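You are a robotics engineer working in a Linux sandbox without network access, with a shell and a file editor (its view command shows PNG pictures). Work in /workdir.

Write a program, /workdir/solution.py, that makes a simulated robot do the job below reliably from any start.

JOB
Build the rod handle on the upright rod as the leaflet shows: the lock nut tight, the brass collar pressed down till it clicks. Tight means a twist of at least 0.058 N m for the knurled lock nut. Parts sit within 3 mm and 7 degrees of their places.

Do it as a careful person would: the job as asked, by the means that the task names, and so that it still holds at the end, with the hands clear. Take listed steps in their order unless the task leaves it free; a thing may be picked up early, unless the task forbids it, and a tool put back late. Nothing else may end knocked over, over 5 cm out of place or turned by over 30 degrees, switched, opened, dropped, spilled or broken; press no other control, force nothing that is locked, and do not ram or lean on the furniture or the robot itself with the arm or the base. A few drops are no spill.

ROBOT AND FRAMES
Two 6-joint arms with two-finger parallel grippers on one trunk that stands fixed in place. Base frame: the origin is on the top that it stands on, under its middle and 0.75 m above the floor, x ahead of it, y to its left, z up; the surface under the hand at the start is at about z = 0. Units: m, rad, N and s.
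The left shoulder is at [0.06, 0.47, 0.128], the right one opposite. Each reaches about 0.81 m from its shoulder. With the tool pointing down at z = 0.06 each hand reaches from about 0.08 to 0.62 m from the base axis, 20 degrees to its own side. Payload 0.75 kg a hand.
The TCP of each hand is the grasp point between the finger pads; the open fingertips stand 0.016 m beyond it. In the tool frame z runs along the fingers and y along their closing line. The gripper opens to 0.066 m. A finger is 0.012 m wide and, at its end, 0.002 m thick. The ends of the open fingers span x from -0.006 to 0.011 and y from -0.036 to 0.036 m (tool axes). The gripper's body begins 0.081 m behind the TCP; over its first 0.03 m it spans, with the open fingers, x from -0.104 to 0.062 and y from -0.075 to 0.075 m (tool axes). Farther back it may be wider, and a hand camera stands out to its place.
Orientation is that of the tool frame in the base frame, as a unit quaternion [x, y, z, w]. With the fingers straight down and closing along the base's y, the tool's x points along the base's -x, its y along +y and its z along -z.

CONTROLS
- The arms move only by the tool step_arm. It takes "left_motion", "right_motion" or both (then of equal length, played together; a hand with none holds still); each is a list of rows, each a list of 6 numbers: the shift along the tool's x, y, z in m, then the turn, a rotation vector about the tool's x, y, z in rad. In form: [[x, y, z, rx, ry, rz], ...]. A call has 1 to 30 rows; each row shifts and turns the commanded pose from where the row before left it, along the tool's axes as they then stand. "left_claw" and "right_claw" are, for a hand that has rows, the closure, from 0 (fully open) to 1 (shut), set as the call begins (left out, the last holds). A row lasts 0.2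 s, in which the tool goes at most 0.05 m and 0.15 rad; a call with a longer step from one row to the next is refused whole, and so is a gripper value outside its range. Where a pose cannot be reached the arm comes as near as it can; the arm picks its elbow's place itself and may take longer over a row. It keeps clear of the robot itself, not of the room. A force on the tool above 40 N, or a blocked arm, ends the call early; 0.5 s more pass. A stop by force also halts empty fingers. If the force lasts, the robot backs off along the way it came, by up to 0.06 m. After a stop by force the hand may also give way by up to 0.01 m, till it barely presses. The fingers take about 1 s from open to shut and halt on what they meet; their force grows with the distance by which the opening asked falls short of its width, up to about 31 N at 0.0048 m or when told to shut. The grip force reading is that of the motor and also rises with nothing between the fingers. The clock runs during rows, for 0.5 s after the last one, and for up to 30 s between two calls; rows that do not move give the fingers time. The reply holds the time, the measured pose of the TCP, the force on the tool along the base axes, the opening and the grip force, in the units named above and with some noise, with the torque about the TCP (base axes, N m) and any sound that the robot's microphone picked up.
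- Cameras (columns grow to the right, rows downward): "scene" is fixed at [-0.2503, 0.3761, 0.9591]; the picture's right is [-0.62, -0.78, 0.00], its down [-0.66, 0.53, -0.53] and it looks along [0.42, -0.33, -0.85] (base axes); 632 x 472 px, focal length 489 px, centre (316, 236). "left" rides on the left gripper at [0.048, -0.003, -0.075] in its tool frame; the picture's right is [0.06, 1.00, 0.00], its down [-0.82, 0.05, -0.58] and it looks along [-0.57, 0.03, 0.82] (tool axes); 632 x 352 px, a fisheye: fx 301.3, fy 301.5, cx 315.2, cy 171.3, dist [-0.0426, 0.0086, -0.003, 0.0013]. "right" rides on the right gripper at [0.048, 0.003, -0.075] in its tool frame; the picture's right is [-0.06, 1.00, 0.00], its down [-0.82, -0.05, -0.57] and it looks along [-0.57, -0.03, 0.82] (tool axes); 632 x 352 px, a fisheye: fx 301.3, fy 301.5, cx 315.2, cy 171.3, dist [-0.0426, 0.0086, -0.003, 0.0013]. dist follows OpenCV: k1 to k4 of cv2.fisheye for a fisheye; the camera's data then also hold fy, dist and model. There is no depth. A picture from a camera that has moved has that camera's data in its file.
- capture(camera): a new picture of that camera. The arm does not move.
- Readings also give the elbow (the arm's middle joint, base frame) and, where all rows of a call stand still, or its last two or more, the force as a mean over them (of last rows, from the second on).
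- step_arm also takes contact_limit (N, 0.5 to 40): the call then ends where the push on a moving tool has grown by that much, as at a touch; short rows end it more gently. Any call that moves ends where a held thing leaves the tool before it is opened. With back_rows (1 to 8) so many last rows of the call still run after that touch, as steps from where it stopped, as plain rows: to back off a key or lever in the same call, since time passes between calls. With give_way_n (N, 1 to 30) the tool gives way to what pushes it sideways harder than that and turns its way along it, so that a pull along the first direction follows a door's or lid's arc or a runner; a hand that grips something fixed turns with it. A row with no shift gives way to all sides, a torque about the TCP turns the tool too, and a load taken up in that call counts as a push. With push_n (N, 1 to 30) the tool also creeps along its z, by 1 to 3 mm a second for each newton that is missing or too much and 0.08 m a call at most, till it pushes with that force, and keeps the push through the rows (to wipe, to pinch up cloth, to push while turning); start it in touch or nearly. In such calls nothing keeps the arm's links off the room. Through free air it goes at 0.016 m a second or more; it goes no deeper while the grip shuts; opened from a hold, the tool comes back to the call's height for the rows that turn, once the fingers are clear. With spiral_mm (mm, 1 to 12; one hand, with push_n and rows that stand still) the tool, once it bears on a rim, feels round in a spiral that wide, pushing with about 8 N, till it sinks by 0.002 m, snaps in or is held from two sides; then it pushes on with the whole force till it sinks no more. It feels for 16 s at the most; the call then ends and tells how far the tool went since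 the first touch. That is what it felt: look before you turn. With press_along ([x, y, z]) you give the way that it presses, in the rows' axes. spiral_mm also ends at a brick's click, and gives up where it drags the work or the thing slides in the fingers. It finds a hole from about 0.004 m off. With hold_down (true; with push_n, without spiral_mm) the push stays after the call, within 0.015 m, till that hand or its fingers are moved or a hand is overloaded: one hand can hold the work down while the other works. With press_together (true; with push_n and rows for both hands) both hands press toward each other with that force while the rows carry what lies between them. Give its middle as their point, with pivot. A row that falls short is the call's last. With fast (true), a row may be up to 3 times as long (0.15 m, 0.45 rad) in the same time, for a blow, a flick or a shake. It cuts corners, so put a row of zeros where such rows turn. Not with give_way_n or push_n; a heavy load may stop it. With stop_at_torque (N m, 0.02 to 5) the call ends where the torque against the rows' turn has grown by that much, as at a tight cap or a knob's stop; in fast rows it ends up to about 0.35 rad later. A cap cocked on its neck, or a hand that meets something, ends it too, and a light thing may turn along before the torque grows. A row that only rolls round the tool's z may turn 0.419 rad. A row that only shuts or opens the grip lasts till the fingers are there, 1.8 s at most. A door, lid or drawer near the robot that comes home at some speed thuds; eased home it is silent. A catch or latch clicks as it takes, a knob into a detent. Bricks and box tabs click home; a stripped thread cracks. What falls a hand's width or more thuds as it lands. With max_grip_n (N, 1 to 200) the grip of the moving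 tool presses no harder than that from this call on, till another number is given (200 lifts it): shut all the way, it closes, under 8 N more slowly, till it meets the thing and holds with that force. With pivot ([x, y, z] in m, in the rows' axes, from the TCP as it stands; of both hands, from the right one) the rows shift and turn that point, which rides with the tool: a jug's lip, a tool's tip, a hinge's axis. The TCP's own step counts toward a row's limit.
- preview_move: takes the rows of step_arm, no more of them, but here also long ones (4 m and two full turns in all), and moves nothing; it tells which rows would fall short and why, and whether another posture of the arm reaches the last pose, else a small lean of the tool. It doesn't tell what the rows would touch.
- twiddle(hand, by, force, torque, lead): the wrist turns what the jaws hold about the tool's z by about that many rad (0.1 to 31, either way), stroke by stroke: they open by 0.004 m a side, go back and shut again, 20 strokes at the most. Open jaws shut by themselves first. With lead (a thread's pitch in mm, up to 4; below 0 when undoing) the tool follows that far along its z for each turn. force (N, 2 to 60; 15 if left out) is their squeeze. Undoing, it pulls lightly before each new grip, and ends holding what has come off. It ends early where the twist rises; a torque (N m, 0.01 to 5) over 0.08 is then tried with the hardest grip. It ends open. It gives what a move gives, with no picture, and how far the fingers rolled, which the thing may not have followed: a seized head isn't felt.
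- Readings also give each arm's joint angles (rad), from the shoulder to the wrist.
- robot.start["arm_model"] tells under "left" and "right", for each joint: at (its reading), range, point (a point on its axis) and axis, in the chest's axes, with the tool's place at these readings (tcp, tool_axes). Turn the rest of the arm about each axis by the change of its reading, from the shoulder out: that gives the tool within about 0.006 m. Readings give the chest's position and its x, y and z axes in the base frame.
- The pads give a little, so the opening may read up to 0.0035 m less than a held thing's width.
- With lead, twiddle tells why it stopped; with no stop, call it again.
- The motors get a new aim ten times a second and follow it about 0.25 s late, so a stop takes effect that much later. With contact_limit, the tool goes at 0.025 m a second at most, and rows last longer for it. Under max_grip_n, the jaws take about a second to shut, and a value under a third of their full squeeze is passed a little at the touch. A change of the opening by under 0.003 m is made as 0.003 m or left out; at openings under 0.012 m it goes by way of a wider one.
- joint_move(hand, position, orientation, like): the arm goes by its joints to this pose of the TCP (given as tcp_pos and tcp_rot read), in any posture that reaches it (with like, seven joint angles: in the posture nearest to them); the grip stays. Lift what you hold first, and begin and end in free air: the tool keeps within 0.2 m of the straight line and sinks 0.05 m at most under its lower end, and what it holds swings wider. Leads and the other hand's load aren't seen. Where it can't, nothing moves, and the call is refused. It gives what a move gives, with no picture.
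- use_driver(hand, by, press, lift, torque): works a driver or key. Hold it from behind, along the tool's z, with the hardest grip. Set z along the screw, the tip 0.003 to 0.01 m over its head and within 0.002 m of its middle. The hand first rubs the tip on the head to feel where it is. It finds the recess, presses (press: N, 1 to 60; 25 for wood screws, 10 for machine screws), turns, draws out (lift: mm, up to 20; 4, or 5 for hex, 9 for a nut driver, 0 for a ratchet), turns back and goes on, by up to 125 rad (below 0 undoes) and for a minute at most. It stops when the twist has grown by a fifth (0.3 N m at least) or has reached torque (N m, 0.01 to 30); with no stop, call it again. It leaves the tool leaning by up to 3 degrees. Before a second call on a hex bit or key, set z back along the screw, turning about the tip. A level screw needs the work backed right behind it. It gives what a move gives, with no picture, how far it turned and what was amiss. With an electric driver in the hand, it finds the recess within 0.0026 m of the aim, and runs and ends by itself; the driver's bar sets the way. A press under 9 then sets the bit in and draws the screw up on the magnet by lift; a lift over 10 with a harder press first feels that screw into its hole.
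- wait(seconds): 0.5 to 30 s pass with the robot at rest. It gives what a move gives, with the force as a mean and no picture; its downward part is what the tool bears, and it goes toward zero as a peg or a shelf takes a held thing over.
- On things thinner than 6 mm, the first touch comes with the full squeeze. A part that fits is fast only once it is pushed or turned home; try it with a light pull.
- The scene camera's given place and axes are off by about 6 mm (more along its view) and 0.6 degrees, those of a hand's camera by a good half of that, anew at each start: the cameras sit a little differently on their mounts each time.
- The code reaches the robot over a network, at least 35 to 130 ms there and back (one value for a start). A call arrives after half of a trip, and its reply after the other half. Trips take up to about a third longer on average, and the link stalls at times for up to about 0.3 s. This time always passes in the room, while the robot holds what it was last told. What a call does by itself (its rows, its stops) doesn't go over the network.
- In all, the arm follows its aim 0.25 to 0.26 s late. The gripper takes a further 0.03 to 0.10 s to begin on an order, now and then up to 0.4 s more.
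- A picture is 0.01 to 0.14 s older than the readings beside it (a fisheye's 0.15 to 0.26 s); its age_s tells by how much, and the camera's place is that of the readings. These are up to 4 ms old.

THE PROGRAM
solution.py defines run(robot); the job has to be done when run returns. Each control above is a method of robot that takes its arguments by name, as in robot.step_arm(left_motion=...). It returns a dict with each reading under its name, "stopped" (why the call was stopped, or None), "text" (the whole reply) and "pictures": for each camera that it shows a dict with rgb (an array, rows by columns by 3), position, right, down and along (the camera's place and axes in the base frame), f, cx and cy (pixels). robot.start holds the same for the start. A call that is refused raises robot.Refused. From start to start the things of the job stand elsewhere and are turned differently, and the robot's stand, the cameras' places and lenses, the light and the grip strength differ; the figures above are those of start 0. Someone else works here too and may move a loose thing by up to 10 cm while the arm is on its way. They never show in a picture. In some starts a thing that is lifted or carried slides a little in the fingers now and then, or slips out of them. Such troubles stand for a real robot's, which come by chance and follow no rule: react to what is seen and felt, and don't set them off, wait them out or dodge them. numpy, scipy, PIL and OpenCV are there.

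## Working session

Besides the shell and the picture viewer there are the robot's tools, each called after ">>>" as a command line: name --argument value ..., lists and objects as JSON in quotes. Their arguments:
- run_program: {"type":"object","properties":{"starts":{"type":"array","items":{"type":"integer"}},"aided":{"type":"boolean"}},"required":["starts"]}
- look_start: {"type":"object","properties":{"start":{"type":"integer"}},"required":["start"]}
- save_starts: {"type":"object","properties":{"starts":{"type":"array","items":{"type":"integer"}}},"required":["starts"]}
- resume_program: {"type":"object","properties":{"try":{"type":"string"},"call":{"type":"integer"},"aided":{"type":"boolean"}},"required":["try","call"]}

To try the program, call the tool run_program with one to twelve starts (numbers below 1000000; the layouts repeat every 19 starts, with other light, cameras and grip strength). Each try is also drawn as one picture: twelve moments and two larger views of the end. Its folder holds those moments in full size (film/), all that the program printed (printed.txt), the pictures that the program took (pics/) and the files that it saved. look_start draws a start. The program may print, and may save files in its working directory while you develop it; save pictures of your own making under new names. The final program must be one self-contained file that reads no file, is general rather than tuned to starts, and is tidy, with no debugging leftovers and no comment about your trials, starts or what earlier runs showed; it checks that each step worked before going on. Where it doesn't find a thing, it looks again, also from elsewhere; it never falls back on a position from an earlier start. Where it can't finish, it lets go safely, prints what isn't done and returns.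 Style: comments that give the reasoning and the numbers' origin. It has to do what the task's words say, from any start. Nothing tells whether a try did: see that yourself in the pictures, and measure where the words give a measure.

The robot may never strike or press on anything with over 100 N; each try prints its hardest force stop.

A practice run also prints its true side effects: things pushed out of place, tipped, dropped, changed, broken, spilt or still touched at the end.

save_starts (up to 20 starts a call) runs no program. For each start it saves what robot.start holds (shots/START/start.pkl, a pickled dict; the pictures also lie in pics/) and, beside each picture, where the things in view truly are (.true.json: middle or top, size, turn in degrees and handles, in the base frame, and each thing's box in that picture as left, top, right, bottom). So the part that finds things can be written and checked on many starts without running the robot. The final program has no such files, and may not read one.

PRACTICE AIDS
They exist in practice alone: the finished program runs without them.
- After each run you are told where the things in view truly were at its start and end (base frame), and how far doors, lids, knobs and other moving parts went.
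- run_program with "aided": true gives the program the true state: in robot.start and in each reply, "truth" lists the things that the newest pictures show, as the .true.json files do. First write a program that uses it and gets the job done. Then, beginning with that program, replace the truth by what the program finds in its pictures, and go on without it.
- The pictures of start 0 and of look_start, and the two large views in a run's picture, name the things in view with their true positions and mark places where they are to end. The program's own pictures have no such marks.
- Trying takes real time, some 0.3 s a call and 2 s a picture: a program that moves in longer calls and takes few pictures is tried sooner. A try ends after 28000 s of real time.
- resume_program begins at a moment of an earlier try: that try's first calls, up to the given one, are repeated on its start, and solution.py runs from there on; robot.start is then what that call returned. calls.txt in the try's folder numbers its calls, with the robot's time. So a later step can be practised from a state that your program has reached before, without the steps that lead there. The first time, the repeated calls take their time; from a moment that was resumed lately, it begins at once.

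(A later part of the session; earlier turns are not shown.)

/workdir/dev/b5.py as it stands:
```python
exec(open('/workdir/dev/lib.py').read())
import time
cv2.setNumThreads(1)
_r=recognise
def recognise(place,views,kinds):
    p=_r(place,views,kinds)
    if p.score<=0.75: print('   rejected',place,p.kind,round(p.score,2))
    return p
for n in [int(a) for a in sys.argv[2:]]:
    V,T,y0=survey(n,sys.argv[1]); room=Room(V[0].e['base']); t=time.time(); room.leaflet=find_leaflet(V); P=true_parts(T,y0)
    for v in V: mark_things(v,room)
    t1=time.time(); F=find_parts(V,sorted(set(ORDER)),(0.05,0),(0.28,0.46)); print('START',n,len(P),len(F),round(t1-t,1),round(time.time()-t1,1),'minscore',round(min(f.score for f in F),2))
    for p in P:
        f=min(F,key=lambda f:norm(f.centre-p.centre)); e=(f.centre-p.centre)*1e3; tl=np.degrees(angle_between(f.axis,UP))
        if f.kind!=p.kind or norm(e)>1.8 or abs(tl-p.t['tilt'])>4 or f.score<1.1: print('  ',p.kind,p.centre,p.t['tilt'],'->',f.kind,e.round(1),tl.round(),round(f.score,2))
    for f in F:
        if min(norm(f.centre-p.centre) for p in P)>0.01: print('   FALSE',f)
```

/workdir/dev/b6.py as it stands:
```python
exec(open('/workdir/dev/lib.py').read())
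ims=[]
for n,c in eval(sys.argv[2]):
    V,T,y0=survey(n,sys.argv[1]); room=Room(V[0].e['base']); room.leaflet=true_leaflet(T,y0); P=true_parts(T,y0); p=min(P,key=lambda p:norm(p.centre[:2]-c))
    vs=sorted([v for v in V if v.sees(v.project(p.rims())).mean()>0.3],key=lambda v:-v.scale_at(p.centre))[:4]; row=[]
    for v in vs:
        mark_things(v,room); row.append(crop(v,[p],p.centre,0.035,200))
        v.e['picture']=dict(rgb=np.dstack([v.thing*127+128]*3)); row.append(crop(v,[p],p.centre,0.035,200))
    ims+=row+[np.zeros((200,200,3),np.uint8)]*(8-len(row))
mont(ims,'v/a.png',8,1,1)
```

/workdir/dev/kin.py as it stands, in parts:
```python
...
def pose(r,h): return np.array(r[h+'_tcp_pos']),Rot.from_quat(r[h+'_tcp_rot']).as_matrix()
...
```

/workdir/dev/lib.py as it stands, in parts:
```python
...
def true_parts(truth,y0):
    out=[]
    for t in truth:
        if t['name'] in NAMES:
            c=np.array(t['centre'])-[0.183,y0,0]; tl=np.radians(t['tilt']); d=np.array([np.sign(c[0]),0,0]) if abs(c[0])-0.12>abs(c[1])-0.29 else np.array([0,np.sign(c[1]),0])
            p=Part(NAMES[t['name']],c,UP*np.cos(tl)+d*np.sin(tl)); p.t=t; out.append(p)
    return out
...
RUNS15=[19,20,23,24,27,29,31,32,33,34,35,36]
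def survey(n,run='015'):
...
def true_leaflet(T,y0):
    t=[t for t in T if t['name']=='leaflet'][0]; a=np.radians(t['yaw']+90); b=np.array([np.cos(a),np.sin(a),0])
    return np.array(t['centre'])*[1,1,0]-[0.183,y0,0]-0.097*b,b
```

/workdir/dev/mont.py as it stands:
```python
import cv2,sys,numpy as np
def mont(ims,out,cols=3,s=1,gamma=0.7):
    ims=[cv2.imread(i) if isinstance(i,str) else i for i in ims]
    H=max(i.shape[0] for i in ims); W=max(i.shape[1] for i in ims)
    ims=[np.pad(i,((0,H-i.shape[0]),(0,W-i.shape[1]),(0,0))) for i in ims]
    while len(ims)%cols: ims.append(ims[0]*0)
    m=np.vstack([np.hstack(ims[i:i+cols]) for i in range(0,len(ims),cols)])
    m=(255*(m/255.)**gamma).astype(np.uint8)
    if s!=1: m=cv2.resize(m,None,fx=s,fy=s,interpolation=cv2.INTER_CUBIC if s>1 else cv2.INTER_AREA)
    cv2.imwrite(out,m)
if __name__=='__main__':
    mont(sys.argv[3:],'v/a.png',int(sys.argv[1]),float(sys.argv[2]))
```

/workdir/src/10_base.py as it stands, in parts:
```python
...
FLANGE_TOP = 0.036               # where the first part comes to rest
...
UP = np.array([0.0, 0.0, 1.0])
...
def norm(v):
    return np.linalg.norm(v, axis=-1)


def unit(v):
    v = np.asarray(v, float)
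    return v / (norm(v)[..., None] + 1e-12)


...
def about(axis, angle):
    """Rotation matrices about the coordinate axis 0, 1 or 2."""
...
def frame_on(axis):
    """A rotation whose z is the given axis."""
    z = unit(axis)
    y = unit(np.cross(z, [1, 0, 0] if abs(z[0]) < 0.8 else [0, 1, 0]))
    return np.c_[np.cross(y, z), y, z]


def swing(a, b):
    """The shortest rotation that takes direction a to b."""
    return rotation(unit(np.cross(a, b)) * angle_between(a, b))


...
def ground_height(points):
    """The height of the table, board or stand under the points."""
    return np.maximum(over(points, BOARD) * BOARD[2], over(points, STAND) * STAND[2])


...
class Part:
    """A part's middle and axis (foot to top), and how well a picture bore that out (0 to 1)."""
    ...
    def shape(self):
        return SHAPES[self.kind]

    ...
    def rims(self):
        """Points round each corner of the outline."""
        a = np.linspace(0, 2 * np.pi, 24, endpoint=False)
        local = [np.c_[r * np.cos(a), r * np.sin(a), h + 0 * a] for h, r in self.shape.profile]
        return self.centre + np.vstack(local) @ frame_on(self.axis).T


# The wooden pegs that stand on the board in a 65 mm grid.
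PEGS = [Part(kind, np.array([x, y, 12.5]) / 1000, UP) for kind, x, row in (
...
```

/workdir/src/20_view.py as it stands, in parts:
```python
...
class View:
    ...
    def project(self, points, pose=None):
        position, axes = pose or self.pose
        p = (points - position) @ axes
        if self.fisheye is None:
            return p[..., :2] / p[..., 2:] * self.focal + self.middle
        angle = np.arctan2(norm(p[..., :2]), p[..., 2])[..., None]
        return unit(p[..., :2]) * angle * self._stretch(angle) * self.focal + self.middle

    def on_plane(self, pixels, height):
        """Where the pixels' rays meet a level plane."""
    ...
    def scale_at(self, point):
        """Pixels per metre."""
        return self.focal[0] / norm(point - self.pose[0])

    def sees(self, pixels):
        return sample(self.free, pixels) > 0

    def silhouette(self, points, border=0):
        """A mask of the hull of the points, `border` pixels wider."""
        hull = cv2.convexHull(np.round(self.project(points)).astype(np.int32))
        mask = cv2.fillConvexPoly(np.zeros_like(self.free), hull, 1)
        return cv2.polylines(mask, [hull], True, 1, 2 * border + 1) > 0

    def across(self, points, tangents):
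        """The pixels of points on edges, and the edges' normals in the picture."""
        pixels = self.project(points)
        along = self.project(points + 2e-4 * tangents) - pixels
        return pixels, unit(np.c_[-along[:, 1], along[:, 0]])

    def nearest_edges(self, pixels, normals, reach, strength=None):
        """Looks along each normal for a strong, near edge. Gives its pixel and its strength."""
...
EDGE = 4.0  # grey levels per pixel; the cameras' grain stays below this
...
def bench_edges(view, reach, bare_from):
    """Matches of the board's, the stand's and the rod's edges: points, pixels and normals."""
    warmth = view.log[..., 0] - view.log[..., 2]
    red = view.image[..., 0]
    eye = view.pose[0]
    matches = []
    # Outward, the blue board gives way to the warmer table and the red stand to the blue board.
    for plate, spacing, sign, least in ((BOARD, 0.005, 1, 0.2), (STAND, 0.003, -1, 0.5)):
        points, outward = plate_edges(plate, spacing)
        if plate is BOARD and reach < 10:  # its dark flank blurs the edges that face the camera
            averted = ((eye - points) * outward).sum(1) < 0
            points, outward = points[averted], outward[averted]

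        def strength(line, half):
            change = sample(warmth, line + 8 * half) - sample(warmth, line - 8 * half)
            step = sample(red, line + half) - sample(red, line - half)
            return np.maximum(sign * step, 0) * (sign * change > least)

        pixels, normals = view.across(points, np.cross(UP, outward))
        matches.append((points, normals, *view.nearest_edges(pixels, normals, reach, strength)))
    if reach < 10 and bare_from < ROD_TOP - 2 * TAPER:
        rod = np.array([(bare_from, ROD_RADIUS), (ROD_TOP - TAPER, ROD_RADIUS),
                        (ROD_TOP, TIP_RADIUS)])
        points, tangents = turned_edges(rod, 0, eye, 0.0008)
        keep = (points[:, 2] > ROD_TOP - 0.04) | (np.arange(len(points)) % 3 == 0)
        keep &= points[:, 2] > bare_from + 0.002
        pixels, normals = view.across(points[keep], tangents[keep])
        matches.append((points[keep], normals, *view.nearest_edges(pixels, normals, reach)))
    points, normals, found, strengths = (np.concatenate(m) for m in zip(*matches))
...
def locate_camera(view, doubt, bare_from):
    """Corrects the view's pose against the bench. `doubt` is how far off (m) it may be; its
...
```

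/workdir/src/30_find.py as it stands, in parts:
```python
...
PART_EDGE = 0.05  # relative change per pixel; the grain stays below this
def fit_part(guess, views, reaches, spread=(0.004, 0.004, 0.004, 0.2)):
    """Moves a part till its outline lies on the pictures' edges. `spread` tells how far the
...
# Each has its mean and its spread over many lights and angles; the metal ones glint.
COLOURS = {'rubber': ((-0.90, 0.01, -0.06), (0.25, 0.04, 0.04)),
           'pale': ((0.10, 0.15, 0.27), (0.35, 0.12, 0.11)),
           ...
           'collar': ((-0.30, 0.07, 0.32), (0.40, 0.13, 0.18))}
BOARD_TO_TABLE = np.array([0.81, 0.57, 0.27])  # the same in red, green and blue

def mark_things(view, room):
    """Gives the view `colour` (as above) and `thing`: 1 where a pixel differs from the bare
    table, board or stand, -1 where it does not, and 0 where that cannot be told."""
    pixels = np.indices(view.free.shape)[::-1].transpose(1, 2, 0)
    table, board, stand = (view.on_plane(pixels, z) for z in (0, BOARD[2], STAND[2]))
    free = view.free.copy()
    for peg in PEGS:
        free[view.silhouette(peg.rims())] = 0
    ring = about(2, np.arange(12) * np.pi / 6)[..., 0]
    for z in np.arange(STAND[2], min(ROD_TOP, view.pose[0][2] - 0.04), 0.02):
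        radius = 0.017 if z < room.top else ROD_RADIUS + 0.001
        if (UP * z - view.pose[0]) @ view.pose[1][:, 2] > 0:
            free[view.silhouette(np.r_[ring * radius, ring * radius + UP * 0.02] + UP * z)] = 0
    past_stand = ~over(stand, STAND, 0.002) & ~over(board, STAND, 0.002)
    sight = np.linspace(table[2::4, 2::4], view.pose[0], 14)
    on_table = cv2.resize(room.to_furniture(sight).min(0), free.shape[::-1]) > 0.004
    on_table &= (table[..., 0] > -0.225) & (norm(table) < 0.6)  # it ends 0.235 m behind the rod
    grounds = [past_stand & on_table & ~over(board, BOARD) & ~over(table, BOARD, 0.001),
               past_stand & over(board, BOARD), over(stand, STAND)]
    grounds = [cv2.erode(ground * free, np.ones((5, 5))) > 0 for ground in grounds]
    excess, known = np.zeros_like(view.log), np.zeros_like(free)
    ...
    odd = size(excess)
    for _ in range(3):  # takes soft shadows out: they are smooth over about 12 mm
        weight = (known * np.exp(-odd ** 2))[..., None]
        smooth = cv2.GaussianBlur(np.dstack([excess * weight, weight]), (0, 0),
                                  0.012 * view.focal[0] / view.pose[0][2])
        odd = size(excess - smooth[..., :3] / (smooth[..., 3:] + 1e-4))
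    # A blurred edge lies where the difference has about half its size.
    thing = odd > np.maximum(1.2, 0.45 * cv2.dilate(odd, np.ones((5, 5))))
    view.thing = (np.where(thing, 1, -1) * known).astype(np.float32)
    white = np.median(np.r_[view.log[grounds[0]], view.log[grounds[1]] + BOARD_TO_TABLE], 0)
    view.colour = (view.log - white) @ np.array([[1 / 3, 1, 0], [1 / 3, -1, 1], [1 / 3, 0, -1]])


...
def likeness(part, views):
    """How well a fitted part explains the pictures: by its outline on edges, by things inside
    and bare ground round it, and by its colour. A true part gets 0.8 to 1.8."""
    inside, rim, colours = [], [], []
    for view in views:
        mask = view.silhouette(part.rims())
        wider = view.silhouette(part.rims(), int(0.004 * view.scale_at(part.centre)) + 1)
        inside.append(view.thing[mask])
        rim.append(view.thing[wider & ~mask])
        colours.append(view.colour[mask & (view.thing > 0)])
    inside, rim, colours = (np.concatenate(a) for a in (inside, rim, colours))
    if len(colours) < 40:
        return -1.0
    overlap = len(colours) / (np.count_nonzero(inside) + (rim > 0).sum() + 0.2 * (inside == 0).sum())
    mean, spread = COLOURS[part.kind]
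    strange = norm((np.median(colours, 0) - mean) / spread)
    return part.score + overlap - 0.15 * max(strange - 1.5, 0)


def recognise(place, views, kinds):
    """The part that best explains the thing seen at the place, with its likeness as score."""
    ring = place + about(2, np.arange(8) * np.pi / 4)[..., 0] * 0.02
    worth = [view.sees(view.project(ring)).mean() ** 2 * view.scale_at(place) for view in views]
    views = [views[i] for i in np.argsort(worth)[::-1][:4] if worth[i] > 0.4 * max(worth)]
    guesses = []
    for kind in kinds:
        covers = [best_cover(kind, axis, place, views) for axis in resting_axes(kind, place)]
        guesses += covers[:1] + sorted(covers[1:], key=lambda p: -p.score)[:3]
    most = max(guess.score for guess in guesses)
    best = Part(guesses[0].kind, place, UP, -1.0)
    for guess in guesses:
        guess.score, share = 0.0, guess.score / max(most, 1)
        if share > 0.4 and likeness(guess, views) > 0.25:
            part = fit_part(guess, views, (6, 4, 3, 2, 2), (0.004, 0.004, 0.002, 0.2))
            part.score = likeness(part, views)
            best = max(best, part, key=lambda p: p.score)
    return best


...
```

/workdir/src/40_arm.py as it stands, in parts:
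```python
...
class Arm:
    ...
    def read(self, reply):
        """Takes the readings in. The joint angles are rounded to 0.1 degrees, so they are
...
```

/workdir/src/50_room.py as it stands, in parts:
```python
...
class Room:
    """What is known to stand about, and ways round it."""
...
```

View /workdir/v/a.png

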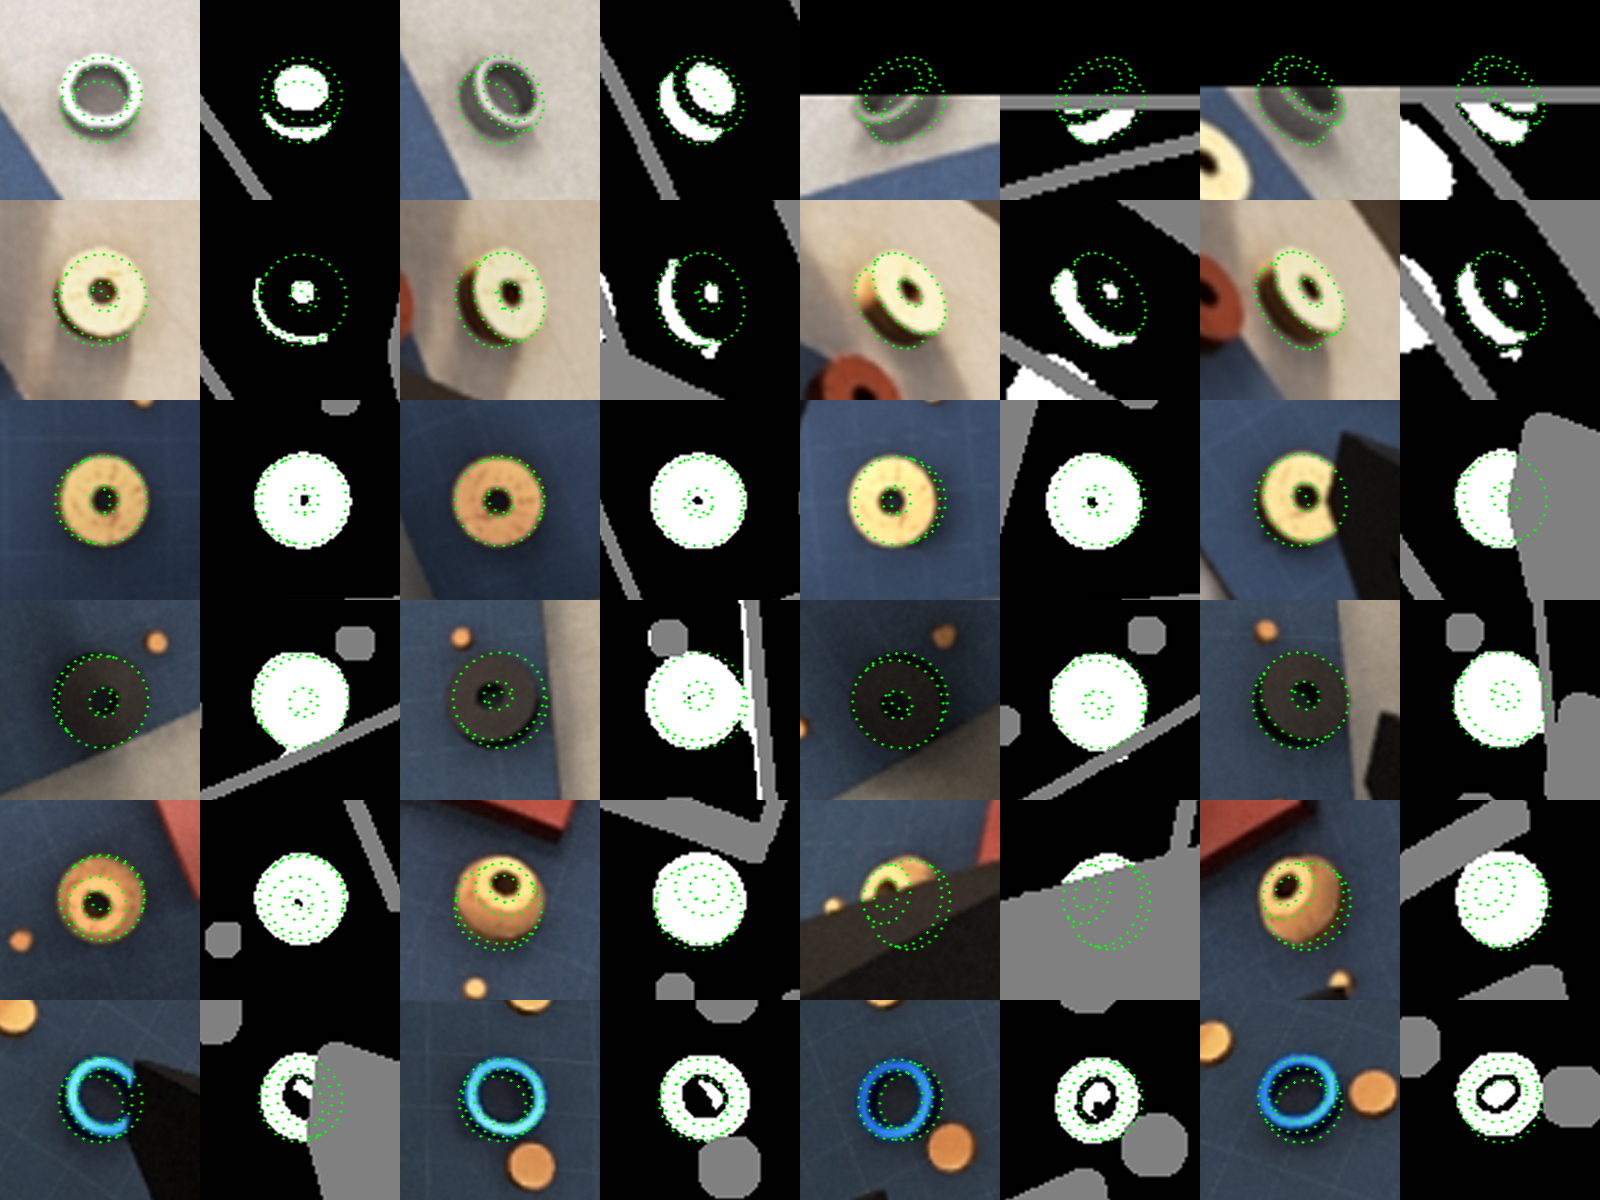

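```bash
cd /workdir && cat > dev/b7.py <<'E'
exec(open('/workdir/dev/lib.py').read())
cv2.setNumThreads(1)
S={n:survey(n) for n in RUNS15[:8]}
for BOARD,STAND in eval(sys.argv[1]):
    E=[];D=[];M=[]
    for n,(V,T,y0) in S.items():
        for v in V:
            v.pose=v.e['pose']; M.append(locate_camera(v,0.003,FLANGE_TOP)[1]); locate_camera(v,0.003,FLANGE_TOP); D.append(v.pose[0]-v.e['pose'][0])
        for p in true_parts(T,y0):
            if p.t['tilt']==0 and p.kind in('pale','dark','rubber'):
                vs=sorted([v for v in V if v.sees(v.project(p.rims())).all()],key=lambda v:-v.scale_at(p.centre))[:5]
                if len(vs)>2:
                    f=fit_part(p,vs,(3,2,2),(0.004,0.004,0.004,0.001)); z=ground_height(p.centre)+p.shape.height/2
                    E.append([(f.centre[0]-p.centre[0])*np.sign(p.centre[0]),(f.centre[1]-p.centre[1])*np.sign(p.centre[1]),f.centre[2]-z])
    print(BOARD,STAND,np.mean(M).round(1),np.mean(D,0)*1e3,np.mean(E,0)*1e3,np.std(E,0)*1e3)
E
export OMP_NUM_THREADS=1 OPENBLAS_NUM_THREADS=1; python3 dev/b7.py "[((.12,.29,.01),(.0541,.0691,.026)),((.1195,.2895,.01),(.0541,.0691,.026)),((.119,.289,.01),(.0541,.0691,.026))]" > /tmp/o1 & python3 dev/b7.py "[((.12,.29,.009),(.0541,.0691,.026)),((.119,.289,.01),(.0545,.0695,.026)),((.1185,.2885,.01),(.0541,.0691,.026))]"; wait; cat /tmp/o1
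```

```text
(0.12, 0.29, 0.009) (0.0541, 0.0691, 0.026) 256.3 [-0.3042  0.1409  0.1015] [-0.0329 -0.7719  1.5913] [0.555  0.499  1.3246]
(0.119, 0.289, 0.01) (0.0545, 0.0695, 0.026) 252.8 [-0.252   0.2052 -1.0033] [-0.5221 -1.1377  1.2279] [0.4699 0.5324 1.2483]
(0.1185, 0.2885, 0.01) (0.0541, 0.0691, 0.026) 248.6 [-0.4781  0.1762 -1.6527] [-0.7087 -1.5767  1.1058] [0.6102 0.61   1.6096]
(0.12, 0.29, 0.01) (0.0541, 0.0691, 0.026) 256.2 [-0.1195  0.1345  0.4847] [-0.0231 -0.6243  1.4444] [0.453  0.4617 0.8065]
(0.1195, 0.2895, 0.01) (0.0541, 0.0691, 0.026) 256.6 [-0.2472  0.1496 -0.2548] [-0.2405 -0.9474  1.2579] [0.4464 0.4653 0.9931]
(0.119, 0.289, 0.01) (0.0541, 0.0691, 0.026) 254.6 [-0.3684  0.1667 -0.9765] [-0.4664 -1.2691  1.123 ] [0.4959 0.5152 1.2576]
```

```bash
cd /workdir && cat > dev/b8.py <<'E'
exec(open('/workdir/dev/lib.py').read())
# camera from pegs and board only; residuals of each kind of edge, in mm outward, by slant
PEGS=[Part(p.kind,np.r_[np.round(p.centre[:2]/0.005)*0.005,0.0125],UP) for p in PEGS]
_be=bench_edges
def peg_edges(view,reach):
    ring=about(2,np.arange(12)*np.pi/6)
    pts=np.vstack([p.centre+UP*0.0025+ring[...,0]*p.shape.radius for p in PEGS]); tg=np.tile(ring[...,1],(len(PEGS),1))
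    px,nm=view.across(pts,tg); f,s=view.nearest_edges(px,nm,reach); g=s>EDGE
    return pts[g],f[g],nm[g]
def part_edges(view,reach):
    ring=about(2,np.arange(24)*np.pi/12); PP=[p for p in P if p.t['tilt']==0 and p.kind in('pale','dark','hood','nut')]
    pts=np.vstack([p.centre*[1,1,0]+UP*(ground_height(p.centre)+p.shape.height)+ring[...,0]*p.shape.radius for p in PP]); tg=np.tile(ring[...,1],(len(PP),1))
    px,nm=view.across(pts,tg); f,s=view.nearest_edges(px,nm,reach); g=s>EDGE
    return pts[g],f[g],nm[g]
def bench_edges(view,reach,bare):
    a=_be(view,reach,bare); k=a[0][:,2]>0.03
    return [np.concatenate(x) for x in zip([x[k] for x in a],[x[::12] for x in a],peg_edges(view,min(reach,3)),part_edges(view,min(reach,3)))]
R=[]
for n in RUNS15:
    V,T,y0=survey(n); P=true_parts(T,y0)
    for v in V:
        locate_camera(v,0.003,FLANGE_TOP)
        for nm,pl in enumerate((BOARD,STAND)):
            p,f,N=_be(v,2.5,FLANGE_TOP); k=p[:,2]==pl[2]; p,f=p[k],f[k]
            out=np.where((abs(p[:,0])==pl[0])[:,None],[1,0,0],[0,1,0])*np.sign(p)
            d=v.pose[0]-p
            R+=list(np.c_[nm+0*p[:,0],((v.on_plane(f,pl[2])-p)*out).sum(1)*1e3,(d*out).sum(1)/d[:,2],abs(out[:,1])])
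R=np.array(R)
for nm in(0,1):
  for ax in (0,1):
    print(nm,ax,[(round(a,1),np.median(R[k,1]).round(2).item(),int(k.sum())) for a in np.arange(-1.2,1.3,0.2).tolist() for k in [(R[:,0]==nm)&(abs(R[:,2]-a)<0.1)&(R[:,3]==ax)] if k.sum()>20])
E
python3 dev/b8.py
```

```text
0 0 [(-1.2, -0.36, 94), (-1.0, -0.37, 227), (-0.8, -0.35, 3888), (-0.6, -0.34, 762), (-0.4, -0.22, 4913), (-0.2, -0.05, 5588)]
0 1 [(-1.2, -0.65, 269), (-1.0, -0.65, 102), (-0.8, -0.24, 341), (-0.6, -0.09, 60), (-0.4, -0.02, 1455), (-0.2, 0.14, 2399)]
1 0 [(-0.8, -0.01, 84), (-0.6, 0.3, 2791), (-0.4, 0.36, 72), (-0.2, 0.14, 2923), (-0.0, 0.11, 1984), (0.2, 0.21, 681)]
1 1 [(-1.2, 0.35, 531), (-1.0, 0.18, 552), (-0.6, 0.09, 827), (-0.4, 0.08, 510), (-0.0, 0.09, 960), (0.2, 0.1, 576), (0.4, 1.26, 463), (0.6, 2.51, 1849), (0.8, 3.58, 209), (1.0, 4.47, 175)]
```

```bash
cd /workdir && python3 - <<'E'
s=open('src/10_base.py').read()
s=s[:s.index("# The wooden pegs")]+'''# The wooden pegs that stand on the board.
PEGS = [Part(kind, np.array([x, y, 12.5]) / 1000, UP) for kind, x, row in (
    ('peg', -85, (130, 260)), ('peg', -20, (-205, 130, 195, 260)),
    ('peg', 45, (-205, -135, 130, 195, 260)),
    ('stud', -85, (-135,)), ('stud', -20, (-135,))) for y in row]
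'''
open('src/10_base.py','w').write(s)
s=open('src/20_view.py').read()
s=s.replace('''        if plate is BOARD and reach < 10:  # its dark flank blurs the edges that face the camera
            averted = ((eye - points) * outward).sum(1) < 0
''','''        if reach < 10:  # the flanks blur the edges that face the camera
            averted = (unit(eye - points) * outward).sum(1) < 0.05
''').replace('''    if reach < 10 and bare_from''','''    if reach < 5:
        ring = about(2, np.arange(8) * np.pi / 4)
        points = np.vstack([peg.foot + UP * peg.shape.height + ring[..., 0] * peg.shape.radius
                            for peg in PEGS])
        pixels, normals = view.across(points, np.tile(ring[..., 1], (len(PEGS), 1)))
        found, strengths = view.nearest_edges(pixels, normals, reach)
        matches.append((points, normals, found, strengths * (view.scale_at(points) > 750)))
    if reach < 10 and bare_from''').replace("the board's, the stand's and the rod's edges","the edges of the board, its pegs, the stand and the rod")
open('src/20_view.py','w').write(s)
E
export OMP_NUM_THREADS=1 OPENBLAS_NUM_THREADS=1; python3 dev/b7.py "[((.12,.29,.01),(.0541,.0691,.026)),((.1198,.2898,.01),(.0543,.0692,.026))]" > /tmp/o1 & python3 dev/b7.py "[((.12,.2902,.0095),(.0543,.0692,.026))]"; wait; cat /tmp/o1
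```

```text
(0.12, 0.2902, 0.0095) (0.0543, 0.0692, 0.026) 267.0 [ 0.1157 -0.0701 -0.738 ] [ 0.0456 -0.0388  0.6869] [0.2165 0.239  0.4217]
(0.12, 0.29, 0.01) (0.0541, 0.0691, 0.026) 265.5 [ 0.2449 -0.1057 -0.759 ] [ 0.0481 -0.0815  0.5407] [0.2389 0.2469 0.2853]
(0.1198, 0.2898, 0.01) (0.0543, 0.0692, 0.026) 265.9 [ 0.2202 -0.1211 -0.9465] [-0.061  -0.2424  0.5931] [0.2106 0.2586 0.2835]
```

```bash
cd /workdir && python3 - <<'E'
s=open('src/30_find.py').read()
s=s.replace('''    view.thing = (np.where(thing, 1, -1) * known).astype(np.float32)
''','''    # The steel hood on the table, or cork in the sun, may stand out by its edges alone.
    edges = np.hypot(*[norm(g) for g in np.gradient(view.log, axis=(0, 1))]) > PART_EDGE
    closed = ndimage.binary_fill_holes(ndimage.binary_closing((thing | edges) & known, iterations=2))
    thing |= ndimage.binary_dilation(ndimage.binary_erosion(closed, iterations=6), iterations=4)
    view.thing = (np.where(thing, 1, -1) * known).astype(np.float32)
''')
s=s.replace('''        colours.append(view.colour[mask & (view.thing > 0)])
''','''        near_end = part.axis * np.sign((view.pose[0] - part.centre) @ part.axis)
        mouth = circle(part.centre + near_end * part.shape.height / 2, part.shape.bore, part.axis)
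        colours.append(view.colour[mask & ~view.silhouette(mouth) & (view.thing != 0)])
''').replace('''    overlap = len(colours) / (np.count_nonzero(inside) + (rim > 0).sum() + 0.2 * (inside == 0).sum())
''','''    overlap = (inside > 0).sum() / ((inside != 0).sum() + (rim > 0).sum() + (inside == 0).sum() / 5)
''').replace('''    return part.score + overlap - 0.15 * max(strange - 1.5, 0)
''','''    upright = abs(part.axis[2]) if part.shape.reversible else part.axis[2]
    unusual = upright < (-0.5 if part.kind == 'seat' else 0.5)
    return part.score + overlap - 0.15 * max(strange - 1.5, 0) - 0.12 * unusual
''').replace('''    ring = about(2, np.arange(12) * np.pi / 6)[..., 0]
    for z in np.arange(STAND[2]''','''    for z in np.arange(STAND[2]''').replace("np.r_[ring * radius, ring * radius + UP * 0.02] + UP * z","np.r_[circle(UP * z, radius), circle(UP * (z + 0.02), radius)]").replace("ring = place + about(2, np.arange(8) * np.pi / 4)[..., 0] * 0.02","ring = circle(place, 0.02)")
open('src/30_find.py','w').write(s)
s=open('src/10_base.py').read()
s=s.replace('''        a = np.linspace(0, 2 * np.pi, 24, endpoint=False)
        local = [np.c_[r * np.cos(a), r * np.sin(a), h + 0 * a] for h, r in self.shape.profile]
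        return self.centre + np.vstack(local) @ frame_on(self.axis).T
''','''        return np.vstack([circle(self.centre + self.axis * h, r, self.axis)
                          for h, r in self.shape.profile])
''').replace('''def swing(a, b):''','''def circle(centre, radius, axis=UP):
    return centre + radius * about(2, np.arange(24) * np.pi / 12)[..., 0] @ frame_on(axis).T


def swing(a, b):''')
open('src/10_base.py','w').write(s)
s=open('dev/lib.py').read()
s=s.replace("    tr={}\n","    tr={}\n    if run=='015':\n        for v in V: locate_camera(v,0.003,FLANGE_TOP)\n")
open('dev/lib.py','w').write(s)
E
cat > dev/b9.py <<'E'
exec(open('/workdir/dev/lib.py').read())
C={}
for n in RUNS15:
    V,T,y0=survey(n); room=Room(V[0].e['base']); room.leaflet=true_leaflet(T,y0); P=true_parts(T,y0)
    for v in V: mark_things(v,room)
    for part in P:
        if part.t['tilt']>60 and n%19!=0: continue
        for view in V:
            if norm(part.centre-view.pose[0])>0.36 or not view.sees(view.project(part.rims())).all(): continue
            mask=view.silhouette(part.rims()); mouth=circle(part.centre+part.axis*part.shape.height/2,part.shape.bore,part.axis)
            c=view.colour[mask&~view.silhouette(mouth)&(view.thing!=0)]
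            if len(c)>40: C.setdefault(part.kind,[]).append(np.median(c,0))
for k,f in C.items():
    f=np.array(f); print(k,len(f),f.mean(0).round(2),f.std(0).round(2),f.min(0).round(2),f.max(0).round(2))
E
python3 dev/b9.py;python3 dev/b6.py 015 "[(27,(-0.151,0.164)),(29,(-0.162,0.225)),(24,(-0.13,-0.185)),(19,(0.151,-0.2))]"
```

```text
rubber 39 [-0.88  0.01 -0.06] [0.12 0.01 0.01] [-1.4  -0.   -0.08] [-0.7   0.03 -0.04]
pale 152 [0.21 0.06 0.25] [0.19 0.11 0.1 ] [-0.54 -0.12  0.04] [0.54 0.3  0.39]
dark 95 [-0.51  0.59  0.23] [0.16 0.02 0.02] [-1.17  0.54  0.15] [-0.33  0.64  0.27]
seat 27 [-1.19  0.04 -0.08] [0.3  0.05 0.03] [-1.58 -0.01 -0.14] [-0.39  0.23  0.  ]
hood 38 [ 0.09 -0.06 -0.1 ] [0.39 0.04 0.04] [-0.87 -0.16 -0.24] [0.61 0.03 0.01]
cone 38 [-0.02  0.19  0.31] [0.14 0.05 0.03] [-0.45  0.02  0.21] [0.25 0.27 0.35]
nut 34 [-0.3  -0.62 -0.44] [0.51 0.18 0.22] [-1.21 -0.91 -0.79] [ 0.43 -0.29 -0.13]
collar 42 [-0.1   0.05  0.3 ] [0.33 0.11 0.22] [-1.02 -0.09 -0.05] [0.41 0.28 0.66]
```

View /workdir/v/a.png

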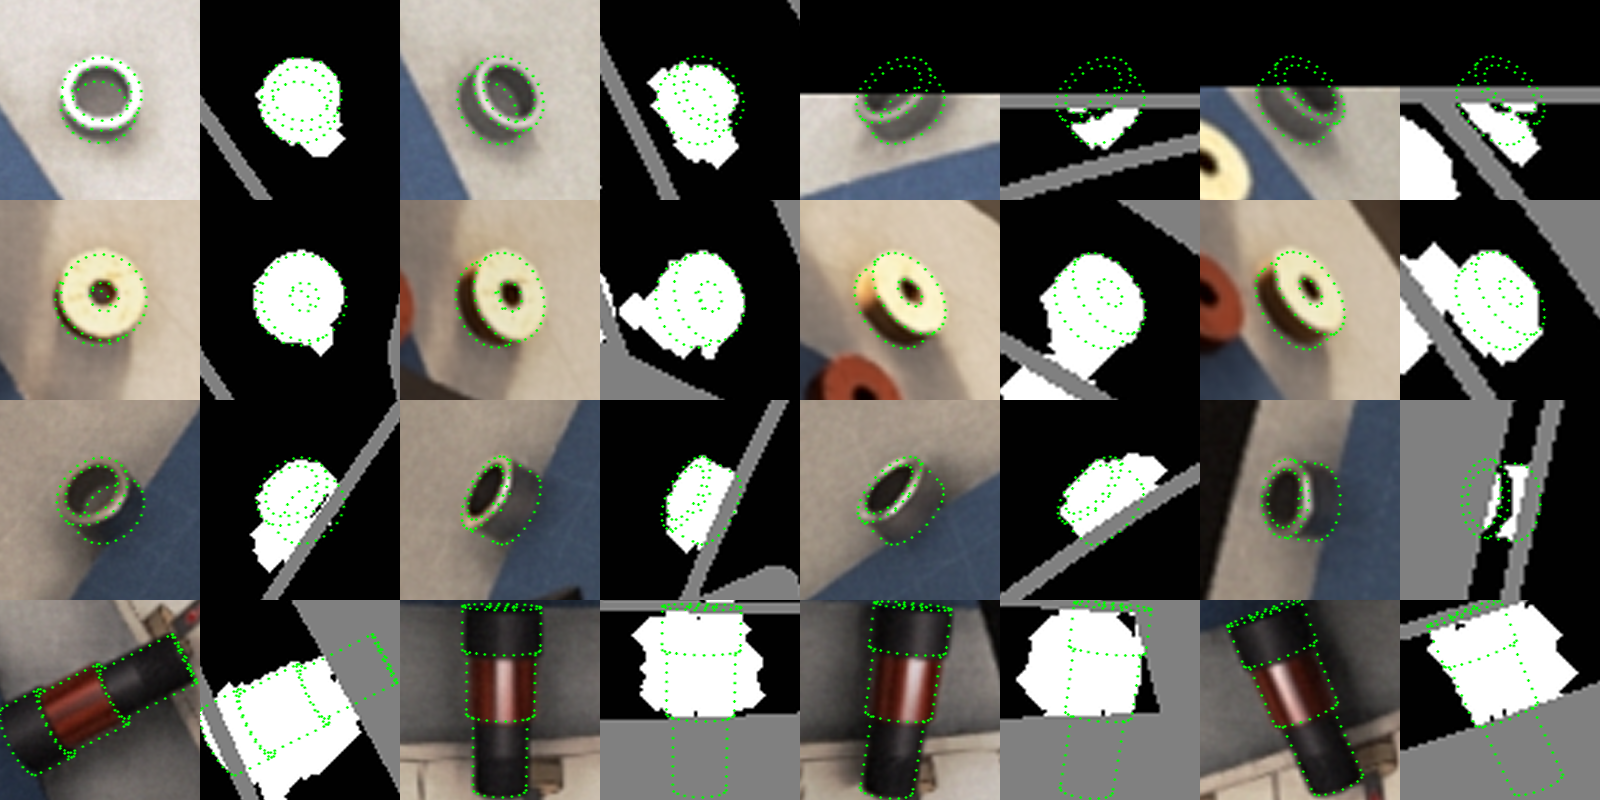

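```bash
cd /workdir && python3 - <<'E'
s=open('src/30_find.py').read()
s=s.replace('''    edges = np.hypot(*[norm(g) for g in np.gradient(view.log, axis=(0, 1))]) > PART_EDGE
''','''    sharp = view.log - cv2.GaussianBlur(view.log, (0, 0), 3)
    edges = np.min([np.hypot(*[norm(g) for g in np.gradient(image, axis=(0, 1))])
                    for image in (view.log, sharp)], axis=0) > PART_EDGE
''')
a=s.index("COLOURS = {"); b=s.index("BOARD_TO_TABLE")
s=s[:a]+'''COLOURS = {'rubber': ((-0.95, 0.01, -0.06), (0.25, 0.04, 0.04)),
           'pale': ((0.05, 0.12, 0.26), (0.35, 0.13, 0.11)),
           'dark': ((-0.60, 0.57, 0.22), (0.30, 0.08, 0.08)),
           'seat': ((-1.15, 0.10, -0.06), (0.35, 0.12, 0.07)),
           'hood': ((-0.15, -0.06, -0.10), (0.50, 0.06, 0.07)),
           'nut': ((-0.50, -0.58, -0.44), (0.55, 0.19, 0.22)),
           'cone': ((0.05, 0.12, 0.26), (0.35, 0.13, 0.11)),
           'collar': ((-0.25, 0.10, 0.34), (0.40, 0.13, 0.22))}
'''+s[b:]
open('src/30_find.py','w').write(s)
E
sed -i 's/or norm(e)>1.8 or abs(tl-p.t\[.tilt.\])>4 or f.score<1.1/or norm(e)>2 or abs(tl-p.t["tilt"])>6 or f.score<1.2/' dev/b5.py
export OMP_NUM_THREADS=1 OPENBLAS_NUM_THREADS=1; python3 dev/b5.py 015 19 20 23 24 27 29 > /tmp/o1 & python3 dev/b5.py 015 31 32 33 34 35 36 > /tmp/o2; wait; cat /tmp/o1 /tmp/o2
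```

```text
START 19 13 13 4.9 10.7 minscore 1.39
   rejected [-0.18   0.048  0.008] hood 0.7
   rejected [-0.168  0.046  0.008] rubber 0.69
   rejected [-0.19   0.04   0.008] collar -1.0
   rejected [-0.192  0.052  0.008] collar -1.0
   rejected [-0.178  0.036  0.008] hood 0.61
   rejected [-0.172  0.058  0.008] hood 0.68
   rejected [-0.156  0.042  0.008] rubber 0.5
START 20 13 14 4.7 14.2 minscore 0.98
   hood [-0.014 -0.244  0.017] 0 -> hood [-0.8 -0.8  0.7] 8.0 1.51
   FALSE Part(kind='seat', centre=array([-0.1735, -0.3869,  0.0137]), axis=array([ 0.6432,  0.7654, -0.0197]), score=np.float64(0.9817345445205296))
START 23 13 13 4.3 8.9 minscore 1.54
   rejected [ 0.122 -0.158  0.008] collar 0.5
START 24 13 13 4.2 9.5 minscore 1.34
   pale [0.159 0.153 0.006] 0 -> pale [ 1.3 -0.5  0.6] 12.0 1.56
   rejected [-0.182  0.052  0.008] collar 0.54
   rejected [-0.17   0.052  0.008] collar 0.54
START 27 13 13 4.1 9.2 minscore 1.45
   pale [0.149 0.137 0.006] 0 -> pale [ 1.1 -0.8  0.8] 8.0 1.59
   cone [ 0.068 -0.263  0.02 ] 0 -> cone [0.1 0.  2.3] 1.0 1.52
START 29 13 13 4.1 8.6 minscore 1.48
   hood [-0.005 -0.158  0.017] 0 -> hood [-0.5  1.   0.3] 8.0 1.49
   rejected [-0.182 -0.004  0.008] collar 0.47
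   rejected [-0.194 -0.006  0.008] collar -1.0
START 31 13 13 4.9 11.3 minscore 1.38
   collar [-0.04  -0.261  0.015] 0 -> collar [ 0.6 -0.8 -1.1] 7.0 1.51
START 32 13 13 4.8 9.8 minscore 1.45
   collar [-0.039 -0.18   0.015] 0 -> collar [-1.   0.5 -0.3] 9.0 1.45
START 33 13 13 5.1 9.0 minscore 1.47
   pale [-0.14   0.214  0.006] 0 -> pale [0.7 0.1 2.3] 3.0 1.58
   rejected [-0.19   0.048  0.008] collar 0.63
   rejected [-0.178  0.052  0.008] collar 0.63
   rejected [-0.208 -0.416  0.008] collar -1.0
START 34 13 13 4.2 10.2 minscore 1.38
   seat [ 0.025 -0.256  0.043] 0 -> seat [ 0.8 -0.7 -1.8] 1.0 1.47
   hood [-0.027 -0.262  0.017] 0 -> hood [-0.3 -0.8  1.4] 9.0 1.46
   rejected [-0.17   0.14   0.008] rubber 0.57
   rejected [-0.158  0.134  0.008] rubber 0.5
   rejected [-0.182  0.142  0.008] collar 0.53
   rejected [-0.148  0.126  0.008] rubber 0.44
START 35 13 13 4.0 10.6 minscore 1.4
   rejected [-0.194  0.142  0.008] hood 0.72
   rejected [-0.182  0.144  0.008] hood 0.72
   rejected [-0.206  0.14   0.008] hood 0.72
   rejected [-0.17   0.142  0.008] hood 0.64
START 36 13 15 4.1 12.0 minscore 0.76
   FALSE Part(kind='collar', centre=array([-0.156 , -0.2714,  0.0082]), axis=array([-0.0053,  0.9948, -0.1015]), score=np.float64(0.8813675586702606))
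   FALSE Part(kind='hood', centre=array([-0.194 ,  0.1421,  0.0069]), axis=array([0.1178, 0.0273, 0.9927]), score=np.float64(0.7640291246530123))
```

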